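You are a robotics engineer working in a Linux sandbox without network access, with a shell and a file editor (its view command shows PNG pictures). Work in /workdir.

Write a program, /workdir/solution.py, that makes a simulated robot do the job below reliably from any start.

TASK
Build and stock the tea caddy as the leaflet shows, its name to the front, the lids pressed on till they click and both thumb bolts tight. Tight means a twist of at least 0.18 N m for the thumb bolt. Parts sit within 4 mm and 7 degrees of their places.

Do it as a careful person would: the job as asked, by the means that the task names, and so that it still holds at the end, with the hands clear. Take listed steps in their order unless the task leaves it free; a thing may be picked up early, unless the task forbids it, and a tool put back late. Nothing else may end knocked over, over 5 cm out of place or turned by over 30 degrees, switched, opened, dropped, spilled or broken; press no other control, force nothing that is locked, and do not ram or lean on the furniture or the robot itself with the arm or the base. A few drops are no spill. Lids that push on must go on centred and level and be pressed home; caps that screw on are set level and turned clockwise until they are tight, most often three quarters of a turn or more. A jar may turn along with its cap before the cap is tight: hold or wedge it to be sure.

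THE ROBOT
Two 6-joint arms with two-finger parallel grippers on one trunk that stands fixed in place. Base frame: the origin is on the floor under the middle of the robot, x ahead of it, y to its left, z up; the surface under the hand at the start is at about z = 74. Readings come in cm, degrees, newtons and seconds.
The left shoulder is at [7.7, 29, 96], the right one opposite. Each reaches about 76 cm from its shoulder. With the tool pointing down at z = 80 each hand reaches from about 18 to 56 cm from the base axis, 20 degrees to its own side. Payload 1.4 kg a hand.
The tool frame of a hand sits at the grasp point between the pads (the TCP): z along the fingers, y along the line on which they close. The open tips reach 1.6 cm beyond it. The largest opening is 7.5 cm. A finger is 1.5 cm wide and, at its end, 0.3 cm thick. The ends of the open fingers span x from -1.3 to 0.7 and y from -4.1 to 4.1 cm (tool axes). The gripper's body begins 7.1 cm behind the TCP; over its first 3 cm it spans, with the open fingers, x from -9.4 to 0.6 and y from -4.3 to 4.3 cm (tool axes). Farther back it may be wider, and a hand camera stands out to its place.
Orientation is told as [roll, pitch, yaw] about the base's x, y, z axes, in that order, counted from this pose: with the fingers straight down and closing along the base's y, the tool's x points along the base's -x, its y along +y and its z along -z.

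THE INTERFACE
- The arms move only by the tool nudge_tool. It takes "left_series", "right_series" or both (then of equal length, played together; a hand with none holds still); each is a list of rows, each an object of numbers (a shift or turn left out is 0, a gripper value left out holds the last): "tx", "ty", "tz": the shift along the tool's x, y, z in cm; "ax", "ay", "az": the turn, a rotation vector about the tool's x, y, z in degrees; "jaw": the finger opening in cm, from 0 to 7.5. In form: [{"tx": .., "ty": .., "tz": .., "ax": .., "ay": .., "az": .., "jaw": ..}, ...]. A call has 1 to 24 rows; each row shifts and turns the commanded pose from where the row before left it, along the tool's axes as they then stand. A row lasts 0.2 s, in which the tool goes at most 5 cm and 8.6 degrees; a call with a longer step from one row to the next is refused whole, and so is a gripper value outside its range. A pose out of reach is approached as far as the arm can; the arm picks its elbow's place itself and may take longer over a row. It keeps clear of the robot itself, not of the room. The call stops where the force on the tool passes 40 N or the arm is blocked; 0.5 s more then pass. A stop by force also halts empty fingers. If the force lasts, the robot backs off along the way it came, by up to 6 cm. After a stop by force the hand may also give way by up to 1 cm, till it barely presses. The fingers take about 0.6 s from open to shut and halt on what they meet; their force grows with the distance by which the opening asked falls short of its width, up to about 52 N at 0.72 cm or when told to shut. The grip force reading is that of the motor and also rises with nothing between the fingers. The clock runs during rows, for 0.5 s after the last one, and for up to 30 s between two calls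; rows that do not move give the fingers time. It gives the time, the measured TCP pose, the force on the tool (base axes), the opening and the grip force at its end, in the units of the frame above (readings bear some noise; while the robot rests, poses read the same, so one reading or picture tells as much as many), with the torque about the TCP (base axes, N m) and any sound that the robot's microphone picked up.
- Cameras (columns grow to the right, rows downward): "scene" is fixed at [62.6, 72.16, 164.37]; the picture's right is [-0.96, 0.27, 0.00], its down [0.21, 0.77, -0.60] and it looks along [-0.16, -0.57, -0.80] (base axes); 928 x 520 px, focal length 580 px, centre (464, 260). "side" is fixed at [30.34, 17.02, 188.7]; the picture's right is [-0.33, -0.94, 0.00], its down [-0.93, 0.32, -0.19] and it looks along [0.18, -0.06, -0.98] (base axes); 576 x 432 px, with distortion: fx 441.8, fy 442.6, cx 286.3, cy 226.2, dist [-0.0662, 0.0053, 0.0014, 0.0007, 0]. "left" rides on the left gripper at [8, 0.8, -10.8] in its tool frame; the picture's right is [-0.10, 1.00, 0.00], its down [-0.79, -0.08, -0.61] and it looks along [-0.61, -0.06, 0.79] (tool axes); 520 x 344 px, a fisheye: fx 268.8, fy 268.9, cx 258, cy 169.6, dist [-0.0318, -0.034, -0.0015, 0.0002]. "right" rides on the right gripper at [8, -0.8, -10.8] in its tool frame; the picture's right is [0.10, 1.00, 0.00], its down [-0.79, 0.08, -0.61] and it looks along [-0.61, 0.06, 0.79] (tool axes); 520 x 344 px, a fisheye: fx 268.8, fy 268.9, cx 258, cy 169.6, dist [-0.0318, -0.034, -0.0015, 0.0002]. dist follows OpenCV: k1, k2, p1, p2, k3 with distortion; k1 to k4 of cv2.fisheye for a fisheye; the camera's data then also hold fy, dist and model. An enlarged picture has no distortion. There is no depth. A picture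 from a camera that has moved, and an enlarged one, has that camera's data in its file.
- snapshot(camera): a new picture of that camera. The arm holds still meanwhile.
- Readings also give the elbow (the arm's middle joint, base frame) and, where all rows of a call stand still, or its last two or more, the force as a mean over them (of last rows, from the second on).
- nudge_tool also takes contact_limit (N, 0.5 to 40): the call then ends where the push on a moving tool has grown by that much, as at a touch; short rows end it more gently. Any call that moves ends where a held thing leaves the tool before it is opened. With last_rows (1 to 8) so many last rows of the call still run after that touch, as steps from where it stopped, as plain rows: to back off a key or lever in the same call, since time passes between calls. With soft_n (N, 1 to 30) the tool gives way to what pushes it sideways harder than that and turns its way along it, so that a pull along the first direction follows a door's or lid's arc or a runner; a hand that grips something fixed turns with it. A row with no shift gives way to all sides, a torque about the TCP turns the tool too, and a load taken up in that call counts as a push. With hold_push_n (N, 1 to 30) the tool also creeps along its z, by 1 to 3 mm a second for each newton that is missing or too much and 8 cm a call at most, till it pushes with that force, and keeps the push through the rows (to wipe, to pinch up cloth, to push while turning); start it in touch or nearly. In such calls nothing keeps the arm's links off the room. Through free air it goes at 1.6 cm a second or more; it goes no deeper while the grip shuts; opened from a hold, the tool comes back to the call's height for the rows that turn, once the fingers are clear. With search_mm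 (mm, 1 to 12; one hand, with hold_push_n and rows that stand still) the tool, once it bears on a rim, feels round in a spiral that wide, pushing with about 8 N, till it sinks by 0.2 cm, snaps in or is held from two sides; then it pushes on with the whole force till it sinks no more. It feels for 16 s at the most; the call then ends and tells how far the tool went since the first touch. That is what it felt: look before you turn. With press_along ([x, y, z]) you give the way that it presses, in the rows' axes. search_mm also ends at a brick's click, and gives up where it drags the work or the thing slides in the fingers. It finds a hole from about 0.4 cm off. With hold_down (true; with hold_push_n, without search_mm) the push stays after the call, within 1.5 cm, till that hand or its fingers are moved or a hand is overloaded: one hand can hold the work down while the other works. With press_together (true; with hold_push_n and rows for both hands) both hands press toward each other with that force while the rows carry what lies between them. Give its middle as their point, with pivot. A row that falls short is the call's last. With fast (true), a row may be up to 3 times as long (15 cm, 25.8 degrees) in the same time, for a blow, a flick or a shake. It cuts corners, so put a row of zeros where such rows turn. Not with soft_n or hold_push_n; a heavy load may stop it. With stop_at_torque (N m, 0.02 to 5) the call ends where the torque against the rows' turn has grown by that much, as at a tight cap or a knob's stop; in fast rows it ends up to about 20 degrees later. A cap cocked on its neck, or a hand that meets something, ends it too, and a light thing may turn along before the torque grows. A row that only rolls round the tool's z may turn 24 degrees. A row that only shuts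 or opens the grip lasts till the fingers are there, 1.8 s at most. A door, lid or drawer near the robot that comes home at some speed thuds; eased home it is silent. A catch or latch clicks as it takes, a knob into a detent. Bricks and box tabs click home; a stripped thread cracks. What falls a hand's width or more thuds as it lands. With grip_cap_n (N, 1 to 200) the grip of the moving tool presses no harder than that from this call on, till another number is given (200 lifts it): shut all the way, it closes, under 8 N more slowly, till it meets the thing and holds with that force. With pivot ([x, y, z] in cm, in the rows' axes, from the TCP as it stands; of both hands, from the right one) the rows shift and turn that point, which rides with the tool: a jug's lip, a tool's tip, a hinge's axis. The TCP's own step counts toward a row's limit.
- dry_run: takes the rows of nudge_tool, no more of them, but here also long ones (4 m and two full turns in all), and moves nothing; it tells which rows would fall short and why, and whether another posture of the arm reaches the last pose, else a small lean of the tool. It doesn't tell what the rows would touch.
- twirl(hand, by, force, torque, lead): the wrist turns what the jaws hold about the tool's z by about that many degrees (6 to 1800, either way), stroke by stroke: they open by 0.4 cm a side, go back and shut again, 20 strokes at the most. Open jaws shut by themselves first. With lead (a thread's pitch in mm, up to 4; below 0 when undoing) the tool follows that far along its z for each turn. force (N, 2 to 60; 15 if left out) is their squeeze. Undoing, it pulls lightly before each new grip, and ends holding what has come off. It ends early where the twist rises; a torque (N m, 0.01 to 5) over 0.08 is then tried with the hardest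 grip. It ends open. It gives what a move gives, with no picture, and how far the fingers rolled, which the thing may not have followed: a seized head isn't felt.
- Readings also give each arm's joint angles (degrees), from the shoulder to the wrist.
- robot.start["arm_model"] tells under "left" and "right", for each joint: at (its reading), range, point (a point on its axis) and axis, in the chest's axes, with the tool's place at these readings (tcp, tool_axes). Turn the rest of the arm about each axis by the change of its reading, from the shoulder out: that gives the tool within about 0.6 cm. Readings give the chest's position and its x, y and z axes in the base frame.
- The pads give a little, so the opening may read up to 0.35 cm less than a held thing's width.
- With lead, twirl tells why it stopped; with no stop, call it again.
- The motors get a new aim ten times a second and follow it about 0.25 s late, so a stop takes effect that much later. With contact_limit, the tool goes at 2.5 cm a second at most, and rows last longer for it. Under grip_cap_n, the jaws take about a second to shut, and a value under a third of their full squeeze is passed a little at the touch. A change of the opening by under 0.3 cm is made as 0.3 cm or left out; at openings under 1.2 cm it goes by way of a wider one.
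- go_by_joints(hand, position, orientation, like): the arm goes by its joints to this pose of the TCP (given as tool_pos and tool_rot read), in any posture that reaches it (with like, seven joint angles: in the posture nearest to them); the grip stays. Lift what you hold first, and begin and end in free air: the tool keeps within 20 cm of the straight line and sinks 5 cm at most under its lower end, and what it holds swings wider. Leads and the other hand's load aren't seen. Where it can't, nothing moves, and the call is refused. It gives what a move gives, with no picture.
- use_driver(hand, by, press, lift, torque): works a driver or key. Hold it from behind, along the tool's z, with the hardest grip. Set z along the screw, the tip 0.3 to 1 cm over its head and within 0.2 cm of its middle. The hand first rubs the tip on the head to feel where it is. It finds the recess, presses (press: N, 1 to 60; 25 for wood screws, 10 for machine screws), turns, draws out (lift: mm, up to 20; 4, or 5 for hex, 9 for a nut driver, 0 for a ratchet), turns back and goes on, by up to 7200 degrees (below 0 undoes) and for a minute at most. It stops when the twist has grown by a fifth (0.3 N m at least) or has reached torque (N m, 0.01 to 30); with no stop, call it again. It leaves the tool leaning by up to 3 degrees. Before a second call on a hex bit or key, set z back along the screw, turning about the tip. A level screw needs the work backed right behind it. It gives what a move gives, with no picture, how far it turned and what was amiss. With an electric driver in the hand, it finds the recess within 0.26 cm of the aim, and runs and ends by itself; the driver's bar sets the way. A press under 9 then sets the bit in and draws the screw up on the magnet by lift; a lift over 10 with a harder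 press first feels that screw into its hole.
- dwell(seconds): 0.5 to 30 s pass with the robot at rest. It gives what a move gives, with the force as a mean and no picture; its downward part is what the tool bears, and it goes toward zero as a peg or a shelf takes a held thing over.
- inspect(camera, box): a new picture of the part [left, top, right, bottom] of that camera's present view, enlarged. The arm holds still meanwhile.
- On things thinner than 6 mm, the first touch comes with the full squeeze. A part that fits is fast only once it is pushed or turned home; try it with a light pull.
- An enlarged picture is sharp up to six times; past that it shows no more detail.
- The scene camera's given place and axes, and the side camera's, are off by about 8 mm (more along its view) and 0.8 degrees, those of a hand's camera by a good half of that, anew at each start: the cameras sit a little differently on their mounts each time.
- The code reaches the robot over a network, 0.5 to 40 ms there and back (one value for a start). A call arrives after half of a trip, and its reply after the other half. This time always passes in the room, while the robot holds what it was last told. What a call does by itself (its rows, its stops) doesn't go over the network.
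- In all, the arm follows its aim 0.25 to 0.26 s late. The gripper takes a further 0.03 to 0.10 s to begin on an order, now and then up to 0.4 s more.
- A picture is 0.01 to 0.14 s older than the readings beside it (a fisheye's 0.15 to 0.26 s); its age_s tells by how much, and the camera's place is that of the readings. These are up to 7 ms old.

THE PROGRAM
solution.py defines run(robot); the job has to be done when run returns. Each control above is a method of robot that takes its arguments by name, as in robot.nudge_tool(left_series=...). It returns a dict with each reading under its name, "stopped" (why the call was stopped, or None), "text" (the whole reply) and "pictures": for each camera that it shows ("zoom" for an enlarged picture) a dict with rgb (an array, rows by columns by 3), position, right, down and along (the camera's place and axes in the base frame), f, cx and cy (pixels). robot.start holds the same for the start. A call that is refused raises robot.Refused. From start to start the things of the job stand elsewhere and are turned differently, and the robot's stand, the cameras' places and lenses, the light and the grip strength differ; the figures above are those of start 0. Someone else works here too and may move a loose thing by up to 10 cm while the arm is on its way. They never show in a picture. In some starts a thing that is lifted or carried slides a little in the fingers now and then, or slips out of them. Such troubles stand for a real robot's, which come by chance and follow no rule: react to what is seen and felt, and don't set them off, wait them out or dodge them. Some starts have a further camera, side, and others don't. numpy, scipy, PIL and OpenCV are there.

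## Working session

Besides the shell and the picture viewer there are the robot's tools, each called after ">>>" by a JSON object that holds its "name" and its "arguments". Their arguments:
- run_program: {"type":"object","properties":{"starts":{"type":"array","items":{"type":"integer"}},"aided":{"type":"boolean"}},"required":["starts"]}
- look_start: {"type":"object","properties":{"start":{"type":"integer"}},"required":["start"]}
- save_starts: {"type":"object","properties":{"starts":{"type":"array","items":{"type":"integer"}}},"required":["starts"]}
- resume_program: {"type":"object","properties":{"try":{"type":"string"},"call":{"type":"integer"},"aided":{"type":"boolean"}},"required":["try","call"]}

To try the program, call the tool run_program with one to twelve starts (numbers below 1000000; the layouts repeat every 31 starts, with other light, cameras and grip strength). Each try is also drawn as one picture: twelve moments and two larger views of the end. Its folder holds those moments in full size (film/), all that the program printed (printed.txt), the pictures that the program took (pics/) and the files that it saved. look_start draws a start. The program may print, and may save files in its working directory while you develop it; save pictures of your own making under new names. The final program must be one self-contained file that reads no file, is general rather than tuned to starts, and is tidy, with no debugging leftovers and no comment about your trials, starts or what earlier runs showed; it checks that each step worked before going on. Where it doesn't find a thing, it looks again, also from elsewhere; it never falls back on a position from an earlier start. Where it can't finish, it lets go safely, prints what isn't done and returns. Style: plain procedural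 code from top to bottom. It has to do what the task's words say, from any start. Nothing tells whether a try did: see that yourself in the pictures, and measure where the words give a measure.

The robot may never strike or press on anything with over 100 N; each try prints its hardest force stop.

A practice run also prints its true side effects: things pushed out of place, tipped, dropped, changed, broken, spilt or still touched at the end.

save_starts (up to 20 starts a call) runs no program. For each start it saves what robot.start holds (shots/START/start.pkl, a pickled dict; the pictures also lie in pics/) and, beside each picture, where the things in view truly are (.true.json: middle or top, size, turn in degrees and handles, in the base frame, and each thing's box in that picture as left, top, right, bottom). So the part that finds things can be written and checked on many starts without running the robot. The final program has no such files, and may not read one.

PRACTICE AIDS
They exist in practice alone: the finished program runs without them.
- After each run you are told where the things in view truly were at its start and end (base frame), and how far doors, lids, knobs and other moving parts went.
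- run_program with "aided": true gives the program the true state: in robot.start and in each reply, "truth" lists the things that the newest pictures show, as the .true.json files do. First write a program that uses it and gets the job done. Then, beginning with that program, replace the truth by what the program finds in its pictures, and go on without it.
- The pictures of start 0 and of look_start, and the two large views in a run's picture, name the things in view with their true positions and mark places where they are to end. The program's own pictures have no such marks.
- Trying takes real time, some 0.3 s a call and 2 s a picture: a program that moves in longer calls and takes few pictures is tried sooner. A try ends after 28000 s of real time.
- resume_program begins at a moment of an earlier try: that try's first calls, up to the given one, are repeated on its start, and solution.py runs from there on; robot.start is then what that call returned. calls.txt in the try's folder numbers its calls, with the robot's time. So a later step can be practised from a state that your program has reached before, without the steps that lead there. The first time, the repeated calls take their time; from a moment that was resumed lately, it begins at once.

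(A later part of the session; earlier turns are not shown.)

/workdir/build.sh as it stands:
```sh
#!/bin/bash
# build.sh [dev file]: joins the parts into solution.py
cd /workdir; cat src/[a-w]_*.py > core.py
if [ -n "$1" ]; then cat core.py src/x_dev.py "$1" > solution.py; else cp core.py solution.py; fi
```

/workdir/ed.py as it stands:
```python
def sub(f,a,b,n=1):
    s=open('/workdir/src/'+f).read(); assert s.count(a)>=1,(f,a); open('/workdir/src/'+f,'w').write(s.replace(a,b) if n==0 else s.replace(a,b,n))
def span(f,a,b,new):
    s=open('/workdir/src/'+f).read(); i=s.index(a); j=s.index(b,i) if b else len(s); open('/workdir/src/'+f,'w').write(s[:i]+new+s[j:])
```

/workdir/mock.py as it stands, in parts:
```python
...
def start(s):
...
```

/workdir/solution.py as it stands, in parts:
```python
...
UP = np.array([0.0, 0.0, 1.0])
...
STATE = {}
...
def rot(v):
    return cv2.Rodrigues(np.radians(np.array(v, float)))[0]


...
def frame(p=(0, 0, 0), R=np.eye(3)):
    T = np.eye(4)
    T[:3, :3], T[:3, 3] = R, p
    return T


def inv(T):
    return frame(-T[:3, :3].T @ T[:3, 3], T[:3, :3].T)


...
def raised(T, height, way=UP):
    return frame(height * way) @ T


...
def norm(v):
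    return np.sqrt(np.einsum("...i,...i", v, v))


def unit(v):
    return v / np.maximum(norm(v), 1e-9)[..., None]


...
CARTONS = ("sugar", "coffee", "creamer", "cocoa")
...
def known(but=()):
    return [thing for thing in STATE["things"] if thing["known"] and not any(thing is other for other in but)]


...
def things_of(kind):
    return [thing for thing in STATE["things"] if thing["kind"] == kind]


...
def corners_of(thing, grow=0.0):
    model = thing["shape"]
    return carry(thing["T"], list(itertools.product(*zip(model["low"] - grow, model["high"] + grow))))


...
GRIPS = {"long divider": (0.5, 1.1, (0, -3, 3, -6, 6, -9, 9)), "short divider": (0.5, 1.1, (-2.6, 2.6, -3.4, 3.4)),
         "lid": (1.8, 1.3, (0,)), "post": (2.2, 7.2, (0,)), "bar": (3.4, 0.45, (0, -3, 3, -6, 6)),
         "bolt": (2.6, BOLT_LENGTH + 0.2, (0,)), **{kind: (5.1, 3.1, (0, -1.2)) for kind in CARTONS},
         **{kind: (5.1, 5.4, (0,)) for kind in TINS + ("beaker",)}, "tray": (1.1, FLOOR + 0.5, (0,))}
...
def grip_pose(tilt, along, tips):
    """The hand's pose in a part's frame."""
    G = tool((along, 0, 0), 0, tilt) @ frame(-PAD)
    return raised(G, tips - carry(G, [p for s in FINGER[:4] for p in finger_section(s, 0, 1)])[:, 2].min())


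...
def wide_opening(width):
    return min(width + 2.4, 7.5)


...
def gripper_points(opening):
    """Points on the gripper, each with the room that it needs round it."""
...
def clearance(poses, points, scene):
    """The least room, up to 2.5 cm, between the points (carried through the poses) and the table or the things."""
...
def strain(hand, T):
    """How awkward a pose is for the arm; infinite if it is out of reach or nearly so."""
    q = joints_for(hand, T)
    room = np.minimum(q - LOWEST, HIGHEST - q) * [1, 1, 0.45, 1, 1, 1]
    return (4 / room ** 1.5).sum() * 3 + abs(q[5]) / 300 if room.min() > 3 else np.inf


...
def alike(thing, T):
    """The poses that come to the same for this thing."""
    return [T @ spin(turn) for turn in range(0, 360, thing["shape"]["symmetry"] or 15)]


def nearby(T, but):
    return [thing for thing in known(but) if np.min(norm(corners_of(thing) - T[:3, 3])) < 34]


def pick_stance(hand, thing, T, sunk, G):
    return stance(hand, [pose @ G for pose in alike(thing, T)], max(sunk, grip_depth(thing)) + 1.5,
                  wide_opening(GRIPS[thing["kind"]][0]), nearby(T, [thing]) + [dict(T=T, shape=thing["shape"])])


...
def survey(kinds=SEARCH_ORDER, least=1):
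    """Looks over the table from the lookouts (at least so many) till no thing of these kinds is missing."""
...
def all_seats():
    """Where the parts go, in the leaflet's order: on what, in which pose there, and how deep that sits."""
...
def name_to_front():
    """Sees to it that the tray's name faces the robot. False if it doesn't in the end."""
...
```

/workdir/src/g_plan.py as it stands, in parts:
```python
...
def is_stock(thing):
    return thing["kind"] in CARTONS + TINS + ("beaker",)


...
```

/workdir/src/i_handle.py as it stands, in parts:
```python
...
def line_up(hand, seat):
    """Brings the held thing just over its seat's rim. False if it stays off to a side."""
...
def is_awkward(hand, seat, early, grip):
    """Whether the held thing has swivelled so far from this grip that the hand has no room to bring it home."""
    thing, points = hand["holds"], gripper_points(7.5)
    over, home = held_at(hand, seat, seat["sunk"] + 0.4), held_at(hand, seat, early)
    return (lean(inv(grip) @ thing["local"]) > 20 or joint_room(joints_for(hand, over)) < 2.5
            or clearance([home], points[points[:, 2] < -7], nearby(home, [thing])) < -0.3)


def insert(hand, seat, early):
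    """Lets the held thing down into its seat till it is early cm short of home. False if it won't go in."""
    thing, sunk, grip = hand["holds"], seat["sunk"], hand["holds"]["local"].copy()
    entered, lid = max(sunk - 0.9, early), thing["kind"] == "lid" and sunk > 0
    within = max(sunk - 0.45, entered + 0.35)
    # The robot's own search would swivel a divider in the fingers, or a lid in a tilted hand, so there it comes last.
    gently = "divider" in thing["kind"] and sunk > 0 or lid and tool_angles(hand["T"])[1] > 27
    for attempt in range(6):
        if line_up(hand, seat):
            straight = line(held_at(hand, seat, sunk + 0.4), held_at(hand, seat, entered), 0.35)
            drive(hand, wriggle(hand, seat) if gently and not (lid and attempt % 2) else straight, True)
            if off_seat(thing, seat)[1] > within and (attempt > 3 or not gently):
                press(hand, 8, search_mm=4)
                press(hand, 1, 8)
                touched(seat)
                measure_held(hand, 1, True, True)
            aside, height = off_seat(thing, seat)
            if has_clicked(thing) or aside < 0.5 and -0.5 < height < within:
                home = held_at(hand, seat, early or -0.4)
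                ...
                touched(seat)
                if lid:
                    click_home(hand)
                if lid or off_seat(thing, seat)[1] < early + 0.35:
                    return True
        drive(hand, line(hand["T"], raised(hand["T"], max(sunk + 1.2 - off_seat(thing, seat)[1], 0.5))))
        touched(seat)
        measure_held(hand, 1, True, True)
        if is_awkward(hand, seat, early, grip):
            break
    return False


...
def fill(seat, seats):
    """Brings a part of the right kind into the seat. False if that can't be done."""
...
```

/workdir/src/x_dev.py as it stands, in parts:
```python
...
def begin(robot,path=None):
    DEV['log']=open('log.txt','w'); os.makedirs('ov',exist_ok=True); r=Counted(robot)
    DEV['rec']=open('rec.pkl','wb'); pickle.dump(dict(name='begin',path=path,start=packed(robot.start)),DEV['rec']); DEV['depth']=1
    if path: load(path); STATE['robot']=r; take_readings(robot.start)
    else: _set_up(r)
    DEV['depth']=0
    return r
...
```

```bash
cd /workdir && ./build.sh; cut -c1-230 $(ls -d runs/*_start26 | tail -1)/log.txt | tail -62; cat tmp/m3.txt; grep PLAN tmp/mock25.txt
```

```text
6/20   drive l 19  True dq [ 14.73   3.69   5.74  -5.42 -26.36 -46.75] eq [-0.14  0.79 -0.18  0.02 -0.21 -0.03] e [ 0.13  0.05 -0.22] F [-1. -1. -2.] o 7.5
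11/26   drive l 15  True dq [ 51.42  20.99 -15.77  -2.1   33.53  83.35] eq [0.08 0.   0.19 0.01 0.34 0.08] e [-0.04  0.06 -0.03] F [-2.  1. -1.] o 7.5
13/26 MARK survey real 46
14/30   drive l 9  True dq [-0.37 -0.12  0.38 -0.06 -1.02 -0.14] eq [ 0.09 -0.4  -0.06 -0.09  0.37  0.06] e [0.06 0.03 0.21] F [ 1. -1.  0.] o 7.5
17/30 LETTERING left 0.3326785714285714
18/30 LETTERING right 0.44526785714285716
18/30 MARK name real 56
18/30 PLAN long divider 0.8 right [85. 10. -0.] [-0.    0.    2.06] direct 0s
19/36   drive l 15  True dq [-51.12 -21.    13.75   4.38 -32.91 -83.51] eq [-0.07  0.63 -0.   -0.05 -0.18 -0.09] e [ 0.13  0.06 -0.22] F [-0. -0. -1.] o 7.5
20/36 PLAN long divider 1.0 left [-95.  15.   0.] [-0.    0.    2.11] direct 1s
21/44   drive l 22  True dq [ 71.89  42.28 -13.64 -30.99  20.53  25.37] eq [ 0.15  0.51 -0.72  0.14  0.44 -0.05] e [ 0.25 -0.16 -0.03] F [-2.  2. -0.] o 2.88
23/44 look#1 long divider 0.64  le0.74/132 sc0.61/374 d [-0.   -0.02  0.03  0.08 -0.07  0.05] at [ -3.16 -11.69   0.4    0.    -0.   171.78] true [ -3.11 -11.65   0.4 ] yaw -8 tilt 0
24/48   drive l 5  True dq [-0.    4.03  5.67 -9.81 -0.83  0.01] eq [-0.12 -0.2   0.43 -0.24  0.11 -0.01] e [-0.01  0.16 -0.03] F [ 0. -1. -0.] o 2.88
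26/48 look#2 long divider 0.65  le0.71/150 sc0.63/304 d [-0. -0.  0.  0. -0.  0.] at [ -3.17 -11.71   0.4    0.    -0.   171.69] true [ -3.11 -11.65   0.4 ] yaw -8 tilt 0
27/50   drive l 1  True dq [-0.01  0.74 -0.19 -0.52 -0.26 -0.1 ] eq [-0.05  0.08  0.11  0.27 -0.04 -0.17] e [-0.12  0.17 -0.1 ] F [-2.  1.  0.] o 2.88
28/50   drive l 1  True dq [ 0.05 -0.08 -0.11 -0.27  0.05  0.17] eq [-0.06  0.05 -0.44  0.03  0.01  0.1 ] e [ 0.21 -0.15  0.14] F [-1.  0. -1.] o 2.88
29/52   drive l 4  True dq [ 0.09  2.74  1.75 -4.13  0.   -0.07] eq [ 0.16 -0.09  0.23  0.02  0.08 -0.08] e [-0.15  0.03 -0.03] F [-0. -1.  2.] o 2.88
30/53   drive l 1  True dq [-0.15  0.09 -0.25  0.02 -0.04  0.08] eq [-0.14  0.1   0.02 -0.03 -0.05 -0.15] e [ 0.05  0.08 -0.07] F [-1.  2.  0.] o 2.88
32/55   drive l 3  True dq [-0.02 -2.56 -1.16  3.74 -0.   -0.02] eq [ 0.06 -0.09 -0.06  0.16 -0.01 -0.04] e [-0.03 -0.03  0.08] F [-0.  0. -1.] o 0.42
34/55 look#3 long divider 0.72  le0.85/45 sc0.67/121 d [-0.08  0.09 -0.11  0.59  1.35 -0.18] at [ -3.1  -11.82   2.37   0.84   1.4  171.28] true [ -3.12 -11.75   2.5 ] yaw -9 tilt 0
34/55 MARK held real 91
35/60   drive l 13  True dq [ -6.84  22.77 -51.    28.19   1.96   1.61] eq [-0.12 -0.91  2.13 -1.2  -0.02 -0.02] e [-0.12  0.22 -0.12] F [-1.  1. -1.] o 0.42
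37/60 look#4 long divider 0.91  le0.70/54 sc0.94/249 d [-0.08 -0.04  0.03 -0.49  1.02  0.07] at [   0.22   -0.12    6.11   -0.52    1.2  -179.87] true [ 0.09 -0.2   6.3 ] yaw 0 tilt 2
38/60 look#5 tray 0.90  le0.90/178 d [-0.1  -0.02  0.    0.    0.    0.02] at [ 0.  0.  0.  0.  0. -0.] 
39/63   drive l 2  True dq [-0.21  2.63 -1.27 -0.03  0.28 -0.41] eq [ 0.02 -0.09  0.02  0.05  0.    0.09] e [-0.01  0.01  0.07] F [-3.  2. -1.] o 0.42
41/63 look#6 long divider 0.89  le0.72/55 sc0.94/187 d [-0.01 -0.01 -0.02 -0.12 -0.12  0.01] at [   0.11    0.01    4.46   -0.12   -0.03 -179.84] true [-0.2   0.01  4.7 ] yaw 0 tilt 2
43/74   drive l 46 T True dq [-0.11  0.53  2.08 -2.5  -0.14 -0.26] eq [ 0.01  0.15 -0.72  0.55 -0.09  0.14] e [ 0.04 -0.02  0.19] F [-2.  1.  2.] o 0.42
44/76   drive l 5 T True dq [ 0.07  1.44  2.94 -4.41  0.11 -0.1 ] eq [ 0.28 -1.22 -1.34  2.28  0.72  0.11] e [ 0.04 -0.08  1.61] F [0. 0. 4.] o 0.42
45/77   drive l 3  True dq [-0.02 -1.39 -3.7   5.1  -0.   -0.02] eq [ 0.07  0.42 -0.2  -0.16  0.08  0.05] e [ 0.03 -0.04 -0.27] F [-1.  1. -1.] o 0.42
47/77 look#7 long divider 0.90  le0.68/54 sc0.93/250 d [ 0.09 -0.01  0.04 -0.11 -3.2   0.04] at [ -0.03   0.14   4.84  -0.76  -3.78 179.98] true [-0.19  0.11  5.  ] yaw 0 tilt 6
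48/79   drive l 1  True dq [-1.18 -3.22  7.36 -5.91 -3.51 -0.57] eq [ 0.15  0.37 -1.1   0.62  0.17  0.32] e [ 0.07 -0.16  0.2 ] F [ 3. -2. -1.] o 0.42
49/80   drive l 1  True dq [-0.12 -0.29  1.03 -0.63 -0.13 -0.32] eq [0.   0.13 0.03 0.03 0.14 0.25] e [-0.04  0.07 -0.12] F [ 1. -1. -1.] o 0.42
50/81   drive l 1  True dq [ 0.   -0.12 -0.04 -0.03 -0.13 -0.25] eq [ 0.07 -0.11  0.28 -0.09 -0.17 -0.15] e [-0.11 -0.04 -0.03] F [ 2. -1.  1.] o 0.42
51/82   drive l 1  True dq [-0.07  0.11 -0.29  0.09  0.17  0.15] eq [ 0.05  0.01 -0.6   0.33 -0.    0.11] e [ 0.09 -0.13  0.26] F [-0.  0.  0.] o 0.42
52/83   drive l 1  True dq [-0.05 -0.01  0.59 -0.33  0.01 -0.11] eq [ 0.02  0.04  0.02 -0.39 -0.08 -0.19] e [ 0.11 -0.12 -0.03] F [ 2. -1.  0.] o 0.42
54/83 look#8 long divider 0.91  le0.75/54 sc0.94/243 d [ 0.01 -0.   -0.02 -0.07 -0.26 -0.01] at [  0.19   0.06   4.4   -0.34  -0.05 179.71] true [-0.1   0.01  4.6 ] yaw 0 tilt 2
55/85   drive l 1  True dq [-0.22 -0.22  0.42 -0.   -0.24  0.12] eq [-0.14  0.01  0.23  0.39 -0.11 -0.07] e [-0.17  0.24 -0.12] F [ 4. -3.  0.] o 0.42
56/86   drive l 1  True dq [ 0.14 -0.   -0.24 -0.38  0.11  0.07] eq [ 0.09  0.06 -0.03  0.06 -0.02 -0.11] e [-0.06 -0.05 -0.04] F [-2.  1. -0.] o 0.42
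57/87   drive l 1  True dq [-0.09 -0.05  0.03 -0.05  0.02  0.11] eq [-0.12  0.01  0.01  0.04 -0.01 -0.02] e [ 0.05  0.1  -0.01] F [-0. -1. -0.] o 0.42
58/88   drive l 1  True dq [ 0.12 -0.01 -0.01 -0.04  0.01  0.02] eq [ 0.14  0.08 -0.17  0.13  0.    0.04] e [-0.07 -0.1   0.  ] F [-0.  0. -1.] o 0.42
59/89   drive l 1  True dq [-0.14 -0.08  0.17 -0.13 -0.   -0.04] eq [-0.15  0.04 -0.16 -0.11 -0.02  0.02] e [0.17 0.03 0.05] F [-1.  0. -0.] o 0.42
61/89 look#9 long divider 0.91  le0.74/53 sc0.94/189 d [ 0.01 -0.   -0.   -0.05 -0.02 -0.01] at [  0.06   0.14   4.42  -0.29   0.16 179.94] true [-0.29  0.12  4.6 ] yaw 0 tilt 2
62/91   drive l 1  True dq [ 0.03  0.02 -0.    0.29 -0.05  0.1 ] eq [ 0.08 -0.08  0.12 -0.05  0.05  0.13] e [-0.06 -0.03  0.01] F [-2.  0. -0.] o 0.42
63/92   drive l 1  True dq [-0.08  0.08 -0.12  0.05 -0.05 -0.13] eq [ 0.14 -0.1  -0.04  0.06  0.12 -0.17] e [-0.02 -0.08  0.1 ] F [-1.  2. -0.] o 0.42
64/93   drive l 1  True dq [-0.14  0.1   0.04 -0.06 -0.11  0.17] eq [-0.05  0.05 -0.06  0.18 -0.26 -0.03] e [-0.07  0.01 -0.02] F [-1.  1. -1.] o 0.42
65/94   drive l 1  True dq [ 0.05 -0.05  0.06 -0.18  0.26  0.03] eq [ 0.05  0.1  -0.3   0.13  0.23  0.03] e [ 0.07 -0.02  0.05] F [-1. -0.  0.] o 0.42
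66/95   drive l 1  True dq [-0.04 -0.1   0.29 -0.14 -0.22 -0.03] eq [ 0.01  0.01  0.52 -0.53  0.03  0.07] e [-0.03  0.03 -0.23] F [ 1.  0. -1.] o 0.42
68/95 look#10 long divider 0.89  le0.70/53 sc0.94/188 d [-0.   -0.   -0.01 -0.06 -0.05 -0.02] at [  -0.11   -0.01    4.12   -0.06   -0.14 -179.82] true [-0.4  -0.08  4.3 ] yaw 0 tilt 2
70/106   drive l 46 T True dq [ 0.03  0.82  0.8  -1.64 -0.17 -0.12] eq [-0.08 -0.11 -0.13  0.35 -0.05  0.05] e [-0.    0.09  0.16] F [-2.  1.  1.] o 0.42
71/108   drive l 5 T True dq [ 0.13  1.85  2.16 -4.14  0.1  -0.03] eq [ 0.3  -1.67 -0.07  1.3   0.97  0.29] e [-0.01  0.01  1.43] F [ 0. -1.  7.] o 0.42
72/109   drive l 3  True dq [-0.02 -1.86 -3.33  5.21 -0.   -0.02] eq [ 0.01 -0.37  0.08  0.03  0.09 -0.12] e [0.05 0.   0.29] F [-2.  1. -1.] o 0.42
74/109 look#11 long divider 0.88  le0.53/52 sc0.94/256 d [ 0.13 -0.01  0.09 -0.05 -3.87  0.05] at [  -0.14    0.11    5.49   -1.08   -4.19 -179.72] true [-0.3   0.02  5.7 ] yaw 0 tilt 7
75/112   drive l 2  True dq [-1.35 -1.84  6.4  -6.22 -4.16 -0.75] eq [-0.06  0.03  0.    0.06 -0.02 -0.12] e [ 0.01  0.08 -0.  ] F [ 3. -2. -1.] o 0.42
76/112   drive l 1  True dq [ 0.09  0.03 -0.06 -0.05  0.04  0.13] eq [ 0.12 -0.09  0.24  0.01  0.02  0.05] e [-0.15 -0.02 -0.04] F [-0.  0. -1.] o 0.42
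77/113   drive l 1  True dq [-0.12  0.09 -0.24 -0.01 -0.02 -0.05] eq [-0.07  0.22 -0.73  0.17  0.05  0.11] e [ 0.24 -0.09  0.15] F [-3.  1.  0.] o 0.42
78/114   drive l 1  True dq [ 0.07 -0.22  0.72 -0.17 -0.05 -0.11] eq [-0.08 -0.01  0.57 -0.55  0.01  0.09] e [-0.02  0.1  -0.24] F [ 2. -1.  0.] o 0.42
79/115   drive l 1  True dq [ 0.08  0.01 -0.58  0.55 -0.01 -0.09] eq [ 0.08 -0.01  0.1  -0.04 -0.02 -0.05] e [-0.07 -0.04 -0.04] F [-2.  1. -1.] o 0.42
81/115 look#12 long divider 0.86  le0.55/52 sc0.84/194 d [ 0.03  0.   -0.03 -0.06 -0.43 -0.02] at [ -0.05   0.     4.35  -0.12  -0.53 179.81] true [-0.3  -0.08  4.5 ] yaw 0 tilt 3
83/127   drive l 46 T True dq [-0.14  0.66  1.76 -2.7  -0.46  0.17] eq [ 0.09 -0.16 -0.19  0.57  0.1   0.08] e [-0.13  0.01  0.2 ] F [-4.  2.  0.] o 0.42
84/129   drive l 5 T True dq [-0.08  2.12  1.9  -4.25 -0.07 -0.06] eq [-0.06 -1.41 -0.77  2.06  0.24  0.31] e [0.04 0.09 1.46] F [-2.  1.  6.] o 0.42
85/130   drive l 3  True dq [-0.02 -2.12 -2.88  5.01 -0.   -0.02] eq [ 0.12  0.2  -0.46  0.54  0.02  0.22] e [-0.12 -0.06  0.03] F [-1.  1. -1.] o 0.42
87/130 look#13 long divider 0.76  le0.54/49 sc0.80/102 d [ 0.14  0.01  0.05 -0.07 -4.55 -0.04] at [  -0.22   -0.09    5.21    0.02   -4.87 -179.54] true [-0.4  -0.08  5.3 ] yaw 0 tilt 7
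tray [53.54 -1.68 74.  ] -92
long divider [40.91 -7.74 74.39] 89
short divider [ 58.45 -31.56  74.39] 179
short divider [ 58.51 -27.35  74.41] 179
short divider [ 58.57 -23.15  74.39] 179
long rack [40.95 -7.76 74.  ] 89
short rack [ 58.52 -27.35  74.  ] 89
stand [ 52.68 -40.28  74.  ] -88
post [ 52.57 -37.48  74.4 ] -88
post [ 52.78 -43.07  74.4 ] -88
bar [34.59  0.58 74.  ] 88
bolt [ 58.06 -37.07  74.4 ] -88
bolt [ 58.29 -43.06  74.4 ] -88
lid [41.13 18.19 74.  ] 0
lid [45.15 25.86 74.  ] 0
lid [37.06 25.63 74.  ] 0
beaker [37.11 33.24 74.  ] 0
sugar [ 79.18 -38.13  74.  ] 27
coffee [ 58.69 -50.92  74.  ] 18
creamer [ 37.34 -45.18  74.  ] 51
cocoa [ 68.97 -16.33  74.  ] 18
black tea [71.61 22.96 74.  ] -0
green tea [54.36 26.14 74.  ] -0
camomile [68.09  6.43 74.  ] 0
long divider True
short divider True
short divider True
short divider False
sugar True
coffee True
creamer True
cocoa True
black tea True
green tea True
camomile True
beaker True
lid True
lid True
lid True
post True
post True
bar True
bolt True
bolt True
0/0 PLAN long divider 1.4 right [89. 20. -0.] [ 0.   -0.    2.15] direct 1s
14/34 PLAN short divider 1.4 right [-1. 25.  0.] [ 2.6  -0.    2.18] direct 1s
27/65 PLAN short divider 1.1 right [-1. 15. -0.] [2.6  0.   2.11] direct 0s
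40/94 PLAN short divider inf 0s
40/94 PLAN sugar 5.0 right [ 9. 55.  0.] [-1.14  0.37  4.19] direct 2s
45/111 PLAN sugar 4.6 right [ 9. 55.  0.] [-0.   -0.    4.19] direct 2s
50/124 PLAN sugar inf 2s
56/143 PLAN sugar 3.7 right [-45.  55.   0.] [0.   0.   4.19] direct 3s
70/171 PLAN coffee 1.4 right [18. 25.  0.] [-0.   -0.    4.18] direct 0s
84/200 PLAN creamer 0.9 right [-39.  10.  -0.] [-0.   -0.    4.06] direct 0s
98/227 PLAN cocoa 1.5 right [18. 40.  0.] [-0.    0.    4.22] direct 0s
110/250 PLAN black tea 1.7 left [15. 50.  0.] [ 0.   -0.    6.51] direct 0s
123/277 PLAN green tea 1.4 left [-0. 35. -0.] [-0.   -0.    6.51] direct 0s
136/299 PLAN camomile 2.1 left [-30.  50.   0.] [-0.    0.    6.51] direct 1s
148/320 PLAN beaker 2.0 right [60. 55.  0.] [-0.    0.    6.49] direct 1s
164/357 PLAN lid 1.1 left [ 0. 25.  0.] [0.   0.   2.38] direct 1s
183/389 PLAN lid 1.2 right [60. 35. -0.] [-0.    0.    2.41] direct 1s
204/435 PLAN lid 1.3 right [60. 40.  0.] [-0.   -0.    2.42] direct 0s
224/473 PLAN post 2.1 right [ 2. 55.  0.] [0.   0.   8.29] direct 0s
237/500 PLAN post 0.7 right [ 2. 10.  0.] [ 0.   -0.    8.16] direct 0s
250/523 PLAN bar 1.6 right [88. 30.  0.] [0.   0.   1.55] direct 4s
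263/545 PLAN bolt 1.8 right [-13.  55.   0.] [ 0.   -0.   13.44] direct 0s
277/577 PLAN bolt 1.2 right [-13.  30.   0.] [ 0.    0.   13.45] direct 0s
```

```bash
cd /workdir && sed -n '/^def strain/,/^def stance/p' solution.py; sed -n '/^def new_move/,/^def free_spots/p' solution.py | head -90; grep -n "^GRIPS" -A16 solution.py; grep -n "^HOLDERS" -A6 solution.py; sed -n '/^def reach(move/,/^def held_at/p' solution.py
```

```text
def strain(hand, T):
    """How awkward a pose is for the arm; infinite if it is out of reach or nearly so."""
    q = joints_for(hand, T)
    room = np.minimum(q - LOWEST, HIGHEST - q) * [1, 1, 0.45, 1, 1, 1]
    return (4 / room ** 1.5).sum() * 3 + abs(q[5]) / 300 if room.min() > 3 else np.inf


def arm_line(hand, T):
    """Points along an arm, from its shoulder to its fingertips, with the hand at T: a row for each link."""
    points = np.r_[linkage(joints_for(hand, T))[0] * [1, SIDE[hand["side"]], 1], [T[:3, 3]]]
    return np.linspace(points[:-1], points[1:], 8, axis=1)


def stance(hand, poses, rise, opening, scene, way=UP):
def new_move(cost, hand, thing, T, H, end):
    """A move: the hand is to grip the thing (then at T) at H, coming from its top, and to let go at end."""
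    return dict(cost=cost, hand=hand, thing=thing, H=H, G=inv(T) @ H, end=end, way=UP,
                width=GRIPS[thing["kind"]][0], depth=grip_depth(thing))


def plan_move(thing, start, end, failed=()):
    """The cheapest way to take a thing in one go from start to end, each a (pose, depth)."""
    width, tips, places = GRIPS[thing["kind"]]
    best = dict(cost=np.inf)
    grips = sorted((abs(tilt - 10) / 35 + abs(along) / (2 if width > 5 else 9), tilt, along)
                   for tilt in range(-30, 70, 5) for along in places)
    for (cost, tilt, along), hand in itertools.product(grips, STATE["hands"].values()):
        foot = FOOT * [1, SIDE[hand["side"]], 1]
        if cost >= best["cost"] or max(norm((T[:3, 3] - foot)[:2]) for T, _ in (start, end)) > 74 + abs(along):
            continue
        G, placing = grip_pose(tilt, along, tips), None
        for aside, slant, skew in [(0, 0, 0)] + ODD_GRIPS.get(thing["kind"], []):
            odd = frame((0, aside, tips + 0.045 * abs(slant)), rot([slant, 0, skew])) @ frame(-tips * UP)
            total = cost + abs(aside) / 4 + abs(slant) / 20 + abs(skew) / 15
            taking, H = pick_stance(hand, thing, *start, odd @ G) if total < best["cost"] else (np.inf, None)
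            if total + taking < best["cost"]:
                placing = placing or place_stance(hand, thing, *end, G)
                total += taking + placing[0] + like_failed(H, failed)
                if total < best["cost"]:
                    best = new_move(total, hand, thing, start[0], H, placing[1])
    return best


def plan_hand_over(giver, thing, G, seats, failed=()):
    """How the other hand can take over a thing held at G, from its top, for the first of these seats that it can fill.

    The move also has the seat, and the pose in which the giver offers the thing.
    """
    taker, (width, tips, places) = STATE["hands"][OTHER[giver["side"]]], GRIPS[thing["kind"]]
    offers = [tool(MEETING, yaw, tilt, roll) for yaw, tilt, roll in itertools.product(
        range(-120, 121, 20), range(-60, 76, 22), range(-75, 76, 25))]
    offers = [(strain(giver, H) + lean(H @ inv(G)) / 50, H) for H in offers]
    offers = sorted((offer for offer in offers if offer[0] < np.inf), key=FIRST)[:60:2]
    body, best = gripper_points(7.5)[gripper_points(7.5)[:, 2] < -5], dict(cost=np.inf)
    for seat in seats:
        grips = []
        for tilt, along in itertools.product(range(-20, 55, 10), places):
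            grip = grip_pose(tilt, along, tips)
            cost, end, _ = place_stance(taker, thing, seat_pose(seat), seat["sunk"], grip)
            grips += [(cost + abs(tilt - 10) / 35 + abs(along) / 9, grip, end)] if cost < np.inf else []
        for (offering, offer), (placing, grip, end) in itertools.product(offers, sorted(grips, key=FIRST)[:10]):
            if offering + placing < best["cost"]:
                T = offer @ inv(G)
                scene = arm_bodies(dict(giver, T=offer, on=dict(q=joints_for(giver, offer)),
                                        shape=gripper_shape(LYING_GRIPS[thing["kind"]][0] + 1)))
                cost, H = stance(taker, [pose @ grip for pose in alike(thing, T)], grip_depth(thing) + 4,
                                 wide_opening(width), scene, T[:3, 2])
                if H is not None:
                    cost += offering + placing + 2.5 - clearance([H], body, scene) + 3 * like_failed(H, failed)
                    move = dict(new_move(cost, taker, thing, T, H, end), way=T[:3, 2], offer=offer, seat=seat)
                    best = min(best, move, key=lambda move: move["cost"])
        if best["cost"] < np.inf:
            break
    return best


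def plan_fetch(thing, seats, failed):
    """How to pick up a thing that has fallen over, so that the other hand can take it for one of these seats."""
    width, axis, past, places = LYING_GRIPS[thing["kind"]]
    across, scene, options = thing["T"][:3, axis], nearby(thing["T"], [thing]), []
    along = unit(np.cross(across, UP))
    for hand, place, flip in itertools.product(STATE["hands"].values(), places, (0, 180)):
        T, stances = frame(carry(thing["T"], place), np.c_[along, across, np.cross(along, across)]), []
        for skew, roll, tilt in itertools.product((0, -15, 15), (0, -20, 20) if is_stock(thing) else (0,),
                                                  range(-20, 60, 10)):
            H = T @ spin(flip + skew) @ frame(R=rot([roll, 0, 0])) @ grip_pose(tilt, 0, -past)
            cost = abs(tilt - 10) / 35 + abs(skew) / 10 + abs(roll) / 25 + like_failed(H, failed)
            stances.append((cost + stance(hand, [H], 5, wide_opening(width), scene)[0], hand, H))
        options += [option for option in [min(stances, key=FIRST)] if option[0] < np.inf]
    best = dict(cost=np.inf)
    for cost, hand, H in sorted(options, key=FIRST)[:4]:
        onward = plan_hand_over(hand, thing, inv(thing["T"]) @ H, seats)
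        if onward["cost"] < np.inf:
            cost += onward["cost"] / 2 + (onward["seat"] is not seats[0])
            move = dict(new_move(cost, hand, thing, thing["T"], H, onward["offer"]), seat=onward["seat"], choices=seats,
                        width=width, depth=corners_of(thing)[:, 2].max() - H[2, 3] + 1.5)
            best = min(best, move, key=lambda move: move["cost"])
    return best


def free_spots(thing):
1182:GRIPS = {"long divider": (0.5, 1.1, (0, -3, 3, -6, 6, -9, 9)), "short divider": (0.5, 1.1, (-2.6, 2.6, -3.4, 3.4)),
1183-         "lid": (1.8, 1.3, (0,)), "post": (2.2, 7.2, (0,)), "bar": (3.4, 0.45, (0, -3, 3, -6, 6)),
1184-         "bolt": (2.6, BOLT_LENGTH + 0.2, (0,)), **{kind: (5.1, 3.1, (0, -1.2)) for kind in CARTONS},
1185-         **{kind: (5.1, 5.4, (0,)) for kind in TINS + ("beaker",)}, "tray": (1.1, FLOOR + 0.5, (0,))}
1186-# Where a square grip has no room: how far aside, aslant and askew the hand may come, for the fingers to right the part.
1187-ODD_GRIPS = {"bar": [(0.7 * i, -slant * i, 0) for slant in (0, 6, 11) for i in (-1, 1)],
1188-             **{kind: [(0, 0, skew) for skew in (-10, 10, -18, 18)] for kind in CARTONS}}
1189-# For parts that have fallen over: their width, the axis along which the fingers close, how far the fingertips go past
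1190-# the places to hold, and these places, which leave the top free.
1191-LYING_GRIPS = {"long divider": (2.8, 2, 0.12, [(x, 0, 1.4) for x in (-3.5, 3.5, -8.5, 8.5)]),
1192-               "short divider": (2.8, 2, 0.12, [(x, 0, 1.4) for x in (-3.5, 3.5)]),
1193-               "bar": (2.0, 2, 0.85, [(x, 0, 1) for x in (-3, 3)]), "post": (2.2, 1, 0.7, [(0, 0, 2.5), (0, 0, 4.5)]),
1194-               "bolt": (0.5, 1, 0.6, [(0, 0, 7.5)]), "lid": (5.1, 1, 0.5, [(0, 0, 0.8)]),
1195-               **{kind: (5.1, 1, 0.85, [(0, 0, 2.0)]) for kind in TINS + ("beaker",)}}
1196-PAD = np.array([-0.2, 0, 0.8])
1197-HOVER, ARM_RADIUS = 0.7, 3.3
1198-MEETING = (42, 0, 99)
200:HOLDERS = {
201-    "long divider": ("long rack", [frame((0, 0, 0.4))], 0.6),
202-    "short divider": ("short rack", [spin(90, (x, 0, 0.4)) for x in (-4.2, 0, 4.2)], 0.6),
203-    "post": ("stand", [frame((x, 0, 0.4)) for x in (-2.8, 2.8)], 2.6),
204-    "bolt": ("stand", [frame((x, 5.5, 0.4)) for x in (-3, 3)], 9.6),
205-}
206-# How parts are turned from upright when they have fallen over.
def reach(move):
    """Comes down on a thing as planned and takes hold of it. False if that fails."""
    hand, thing, G, way, depth = (move[name] for name in ("hand", "thing", "G", "way", "depth"))
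    hand["width"], opening = move["width"], wide_opening(move["width"])
    for height in (depth + 6, depth + 1):
        above = within_reach(hand, raised(thing["T"] @ G, height, way))
        moved = travel(hand, above, opening) if height > depth + 1 else drive(hand, line(hand["T"], above))
        if not (moved and sight(hand, thing)):
            return False
    if has_fallen(thing) and not lies_as_believed(hand, thing):
        return False
    H = thing["T"] @ G
    settle(hand, raised(H, depth + 0.6, way), within=0.15, tries=2)
    drive(hand, line(raised(H, depth + 0.6, way), H, 0.7))
    settle(hand, H, within=0.15, tries=3)
    if norm(between(H, hand["T"])[:3]) < 0.45:
        if has_fallen(thing) and LYING_GRIPS[thing["kind"]][2] < 0.3:
            press(hand, 2, 2)
        if take_hold(hand, thing):
            return True
    set_jaw(hand, opening)
    drive(hand, line(hand["T"], raised(H, depth + 1, way)))
    return False


def pick(move):
    """Picks a thing up as planned, and lifts it clear."""
    hand, thing = move["hand"], move["thing"]
    park(STATE["hands"][OTHER[hand["side"]]], [move["H"], move["end"]])
    if base_of(thing)["lost"] or norm(between(thing["T"] @ move["G"], move["H"])[:3]) > 2 or not reach(move):
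        return False
    rise = thing["sunk"] + 1.5 + np.clip(TABLE - corners_of(thing)[:, 2].min(), 0, 4)
    drive(hand, line(hand["T"], within_reach(hand, raised(hand["T"], rise)), 0.7))
    measure_held(hand, 1, False)
    return True


def hand_over(giver, seats):
    """Passes a thing that was picked up lying to the other hand. Gives the seat that it can go to, or None."""
    thing, failed = giver["holds"], []
    for _ in range(4):
        move = plan_hand_over(giver, thing, inv(thing["local"]), seats, failed)
        if move["cost"] == np.inf:
            break
        park(move["hand"], [move["offer"]])
        arrived = travel(giver, move["offer"])
        measure_held(giver, 2, False, True)
        if arrived and reach(move):
            giver["holds"] = None
            set_jaw(giver, wide_opening(giver["width"]))
            drive(giver, line(giver["T"], giver["T"] @ frame((0, 0, -8))))
            park(giver, [move["end"]])
            measure_held(move["hand"], 2, True, True)
            return move["seat"]
        failed.append(move)
    return None


def held_at(hand, seat, height):
```

```bash
cd /workdir && sed -n '/^def take_hold/,/^def [a-z_]*(.*$/p' solution.py | head -40; cat > tmp/m4.py <<'E'
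import sys,gzip
exec(open('/workdir/mock.py').read().split("if __name__")[0])
m=start('25'); seats=all_seats(); hand=STATE['hands']['right']
t=min(things_of('short divider'),key=lambda t:t['T'][1,3]); width,tips,places=GRIPS[t['kind']]
pts=gripper_points(wide_opening(width))
for slant in (0,5,8,12):
  print('slant',slant)
  for along in (-2.6,2.6,-3.4,3.4):
    row=[]
    for tilt in range(-10,70,5):
        best=(-9,False)
        for sg in (-1,1):
          for pose in alike(t,t['T']):
            odd=frame((0,0,tips+.023*slant),rot([sg*slant,0,0]))@frame(-tips*UP); H=pose@odd@grip_pose(tilt,along,tips)
            if strain(hand,H)<np.inf:
                c=clearance([raised(H,s) for s in (0,1,2.5,3.2)],pts[pts[:,2]<-2],nearby(t['T'],[t])); best=max(best,(c,pick_stance(hand,t,t['T'],.6,odd@grip_pose(tilt,along,tips))[1] is not None))
        row.append('%5.1f%s'%(best[0],' *'[best[1]]))
    print(along,*row)
E
OMP_NUM_THREADS=1 python3 tmp/m4.py
```

```text
def take_hold(hand, thing):
    """Shuts the fingers on a thing, which then rides with the hand. False if they don't close on it."""
    set_jaw(hand, 0, grip_cap_n=30 if is_stock(thing) else 200)
    if not grips(hand, thing):
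        return False
    if thing["on"]:
        loosen(base_of(thing), sliding(0.15, 0.5))
    # The fingers square the thing up and centre it between them.
    local = inv(hand["T"]) @ thing["T"]
    if thing["shape"]["symmetry"]:
        across = local[:3, np.abs(local[1, :3]).argmax()]
        turn = np.cross(across * np.sign(across[1]), [0, 1, 0])
    else:
        turn = np.cross(local[:3, 2], unit(local[:3, 2] * [1, 0, 1]))
    local = frame(PAD, rot(np.degrees(turn))) @ frame(-PAD) @ local
    off_centre = carry(local, thing["shape"]["middle"])[1]
    local[1, 3] -= off_centre - np.sign(off_centre) * TRAY_WALL * (thing["kind"] == "tray")
    put(thing, hand["T"] @ local, hand, np.array([0.15, 0.1, 0.15, 0.7, 1.2, 0.7]), hand["T"] @ frame(PAD))
    hand["holds"], thing["lost"] = thing, False
    return True


def put_in(thing, seat):
slant 0
-2.6  -9.0   -9.0   -1.1   -1.0   -1.1   -1.1   -1.1   -1.1   -1.1   -0.9   -0.4   -0.4   -0.4   -0.4   -1.1   -2.4 
2.6  -9.0   -9.0   -9.0   -9.0   -1.0   -1.1   -1.3   -1.4   -1.2   -1.4   -1.1   -1.1   -1.1   -0.9   -1.2   -2.4 
-3.4  -9.0   -9.0   -1.0   -1.1   -1.1   -1.1   -1.0   -1.0   -1.0   -0.6   -0.4   -0.4   -0.2   -0.3   -1.1   -2.4 
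3.4  -9.0   -9.0   -9.0   -9.0   -9.0   -1.1   -1.3   -1.5   -1.5   -1.4   -1.5   -1.3   -1.4   -1.3   -1.2   -2.4 
slant 5
-2.6  -9.0   -9.0   -0.3   -0.2   -0.2   -0.2   -0.1   -0.1   -0.0    0.0*   0.1*   0.3*   0.3*   0.2*  -1.1   -2.4 
2.6  -9.0   -9.0   -9.0   -9.0   -0.5   -0.6   -0.8   -0.8   -0.8   -0.8   -0.8   -0.6   -0.8   -0.5   -1.1   -2.4 
-3.4  -9.0   -0.6   -0.3   -0.2   -0.2   -0.1   -0.2   -0.0   -0.0    0.0*   0.3*   0.4*   0.4*   0.2*  -1.1   -2.4 
3.4  -9.0   -9.0   -9.0   -9.0   -9.0   -0.6   -0.8   -0.8   -0.8   -0.8   -0.8   -0.8   -0.8   -0.8   -1.1   -2.4 
slant 8
-2.6  -9.0   -9.0   -0.1    0.0*   0.2*   0.3*   0.5*   0.5*   0.6*   0.7*   0.7*   0.7*   0.5*   0.2*  -1.1   -2.3 
2.6  -9.0   -9.0   -9.0   -9.0   -0.2   -0.4   -0.4   -0.4   -0.4   -0.4   -0.4   -0.4   -0.3   -0.3   -1.1   -2.3 
-3.4  -9.0   -9.0   -0.1    0.2*   0.3*   0.4*   0.4*   0.6*   0.6*   0.7*   0.8*   0.7*   0.5*   0.2*  -1.1   -2.3 
3.4  -9.0   -9.0   -9.0   -9.0   -9.0   -0.4   -0.4   -0.4   -0.4   -0.5   -0.5   -0.4   -0.5   -0.4   -1.1   -2.3 
slant 12
-2.6  -9.0   -9.0    0.2*   0.5*   0.5*   0.7*   0.8*   0.8*   1.1*   0.9*   0.6*   0.5*   0.3*   0.2*  -1.0   -2.3 
2.6  -9.0   -9.0   -9.0   -9.0    0.3    0.3*   0.3*   0.2*   0.2*   0.1*   0.1*   0.2*   0.1*   0.2*  -1.0   -2.3 
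-3.4  -9.0   -9.0    0.3*   0.5*   0.6*   0.7*   0.8*   1.2*   1.1*   0.9*   0.6*   0.5*   0.4*   0.2*  -1.0   -2.3 
3.4  -9.0   -9.0   -9.0   -9.0   -9.0    0.2*   0.2*   0.2*   0.1*   0.1*   0.0*  -0.1    0.0*  -0.0   -1.0   -2.3 
```

```bash
cd /workdir && grep -n "^def is_stock" -A2 solution.py; cat > tmp/p.py <<'E'
from ed import *
sub('g_plan.py','''             **{kind: [(0, 0, skew) for skew in (-10, 10, -18, 18)] for kind in CARTONS}}''','''             "short divider": [(0, slant, 0) for slant in (-6, 6, -10, 10, -14, 14)],
             **{kind: [(0, 0, skew) for skew in (-10, 10, -18, 18)] for kind in CARTONS}}''')
sub('g_plan.py','''            odd = frame((0, aside, tips + 0.045 * abs(slant)), rot([slant, 0, skew])) @ frame(-tips * UP)
            total = cost + abs(aside) / 4 + abs(slant) / 20 + abs(skew) / 15
''','''            higher = 0.008 * wide_opening(width) * abs(slant)
            odd = frame((0, aside, tips + higher), rot([slant, 0, skew])) @ frame(-tips * UP)
            total = cost + abs(aside) / 4 + abs(slant) * (1 / 20 + start[1] / 5) + abs(skew) / 15
''')
sub('i_handle.py','''    for attempt in range(6):
        if line_up(hand, seat):
''','''    for attempt in range(6):
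        lined_up, before = line_up(hand, seat), thing["local"].copy()
        if lined_up:
''')
sub('i_handle.py','''        if is_awkward(hand, seat, early, grip):
''','''        # The side that has ridden up in the fingers was on the rim, so the aim moves toward the side that has sunk.
        low_side = (inv(before) @ thing["local"])[:3, 2] * [1, 1, 0]
        if lined_up and norm(low_side) > 0.03 and ("divider" in thing["kind"] or is_stock(thing)):
            seat = dict(seat, local=seat["local"] @ frame(0.3 * 0.8 ** attempt * unit(low_side)))
        if is_awkward(hand, seat, early, grip):
''')
E
PYTHONPATH=. python3 tmp/p.py && grep -n "^def wide_opening" -A3 solution.py; cat > e10.py <<'E'
def run(robot):
    begin(robot); seats=all_seats(); survey(least=3)
    STATE["front"] = min(corners_of(thing)[:, 0].min() for thing in known())
    print(name_to_front())
    if things_of('tray')[0]['T'][0,3]<50.5: print(fill(seats[0],seats))
    else:
        for t in sorted(things_of('short divider'),key=lambda t:t['T'][1,3])[1:]: t['done']=True
        print(fill(seats[1],seats)); print(fill(seats[4],seats))
E
./build.sh e10.py; python3 -m py_compile solution.py
```

```text
1208:def is_stock(thing):
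1209-    return thing["kind"] in CARTONS + TINS + ("beaker",)
1210-
1212:def wide_opening(width):
1213-    return min(width + 2.4, 7.5)
1214-
1215-
```

>>> {"name": "run_program", "arguments": {"starts": [25,26], "aided": true}}

```text
start 25: the program ran to its end; ended at 714 s after 320 calls; force stops 0; side effects: none; picture: runs/050_start25/film.png
truly, at the start (base frame, cm): tea caddy middle [51.5, -1.0, 76.0], turned -92.0 degrees; long divider middle [39.0, -7.2, 75.8], turned -91.0 degrees; short divider middle [56.8, -22.3, 75.8], turned -90.0 degrees; short divider middle [56.8, -26.5, 75.8], turned -90.0 degrees; short divider middle [56.8, -30.7, 75.8], turned -90.0 degrees; sugar carton middle [77.6, -37.0, 76.3], turned -63.0 degrees; coffee carton middle [57.2, -50.0, 76.3], turned 19.0 degrees; creamer carton middle [35.9, -44.5, 76.3], turned -38.0 degrees; cocoa carton middle [67.1, -15.4, 76.3], turned -161.0 degrees; black tea tin middle [69.2, 23.7, 77.7], turned -144.0 degrees; green tea tin middle [52.0, 26.7, 77.7], turned 145.0 degrees; camomile tin middle [65.9, 7.3, 77.7], turned 170.0 degrees; spoon beaker middle [34.7, 33.5, 77.7], turned -112.0 degrees; handle post middle [51.0, -36.7, 79.2], turned -87.0 degrees; handle post middle [51.3, -42.3, 79.2], turned -87.0 degrees; handle bar middle [32.7, 1.0, 75.0], turned -91.0 degrees
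truly, at the end (base frame, cm): tea caddy middle [51.5, -1.0, 76.0], turned -92.0 degrees; long divider middle [39.0, -7.2, 75.8], turned -91.0 degrees; short divider middle [56.8, -22.4, 75.8], turned -90.0 degrees; short divider middle [56.8, -26.6, 75.8], turned -90.0 degrees; short divider middle [51.7, 4.9, 76.6], turned -91.0 degrees; sugar carton middle [74.9, -36.4, 76.3], turned -66.0 degrees; coffee carton middle [57.2, -50.0, 76.3], turned 19.0 degrees; creamer carton middle [35.9, -44.5, 76.3], turned -38.0 degrees; cocoa carton middle [67.1, -15.4, 76.3], turned -161.0 degrees; black tea tin middle [69.2, 23.7, 77.7], turned -144.0 degrees; green tea tin middle [52.0, 26.7, 77.7], turned 145.0 degrees; camomile tin middle [65.9, 7.3, 77.7], turned 170.0 degrees; spoon beaker middle [34.7, 33.5, 77.7], turned -112.0 degrees; handle post middle [51.0, -36.7, 79.2], turned -87.0 degrees; handle post middle [51.3, -42.3, 79.2], turned -87.0 degrees; handle bar middle [32.7, 1.0, 75.0], turned -91.0 degrees
True
True
False

start 26: the program ran to its end; ended at 129 s after 86 calls; force stops 0; side effects: none; picture: runs/050_start26/film.png
truly, at the start (base frame, cm): tea caddy middle [46.5, -2.0, 76.0], turned -87.0 degrees; long divider middle [34.7, 0.5, 75.8], turned -95.0 degrees; short divider middle [49.7, -24.2, 75.8], turned -92.0 degrees; short divider middle [49.5, -28.4, 75.8], turned -92.0 degrees; short divider middle [49.4, -32.6, 75.8], turned -92.0 degrees; sugar carton middle [61.4, -10.3, 76.3], turned 157.0 degrees; coffee carton middle [31.1, -31.5, 76.3], turned -39.0 degrees; creamer carton middle [64.0, -41.7, 76.3], turned -152.0 degrees; cocoa carton middle [35.6, -42.8, 76.3], turned 80.0 degrees; black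 tea tin middle [61.4, 2.6, 77.7], turned 82.0 degrees; green tea tin middle [70.3, 18.3, 77.7], turned 65.0 degrees; camomile tin middle [53.4, 36.5, 77.7], turned -101.0 degrees; spoon beaker middle [62.8, 37.7, 77.7], turned -115.0 degrees; handle post middle [49.3, -41.0, 79.2], turned -87.0 degrees; handle post middle [49.6, -46.6, 79.2], turned -87.0 degrees; handle bar middle [27.6, -0.2, 75.0], turned -90.0 degrees
truly, at the end (base frame, cm): tea caddy middle [46.5, -2.0, 76.0], turned -87.0 degrees; long divider middle [46.5, -2.0, 76.6], turned -87.0 degrees; short divider middle [49.7, -24.2, 75.8], turned -92.0 degrees; short divider middle [49.5, -28.4, 75.8], turned -92.0 degrees; short divider middle [49.4, -32.6, 75.8], turned -92.0 degrees; sugar carton middle [61.4, -10.3, 76.3], turned 157.0 degrees; coffee carton middle [31.1, -31.5, 76.3], turned -39.0 degrees; creamer carton middle [64.0, -41.7, 76.3], turned -152.0 degrees; cocoa carton middle [35.6, -42.8, 76.3], turned 80.0 degrees; black tea tin middle [61.4, 2.6, 77.7], turned 82.0 degrees; green tea tin middle [70.3, 18.3, 77.7], turned 65.0 degrees; camomile tin middle [53.4, 36.5, 77.7], turned -101.0 degrees; spoon beaker middle [62.8, 37.7, 77.7], turned -115.0 degrees; handle post middle [49.3, -41.0, 79.2], turned -87.0 degrees; handle post middle [49.6, -46.6, 79.2], turned -87.0 degrees; handle bar middle [27.6, -0.2, 75.0], turned -90.0 degrees
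True
True
```

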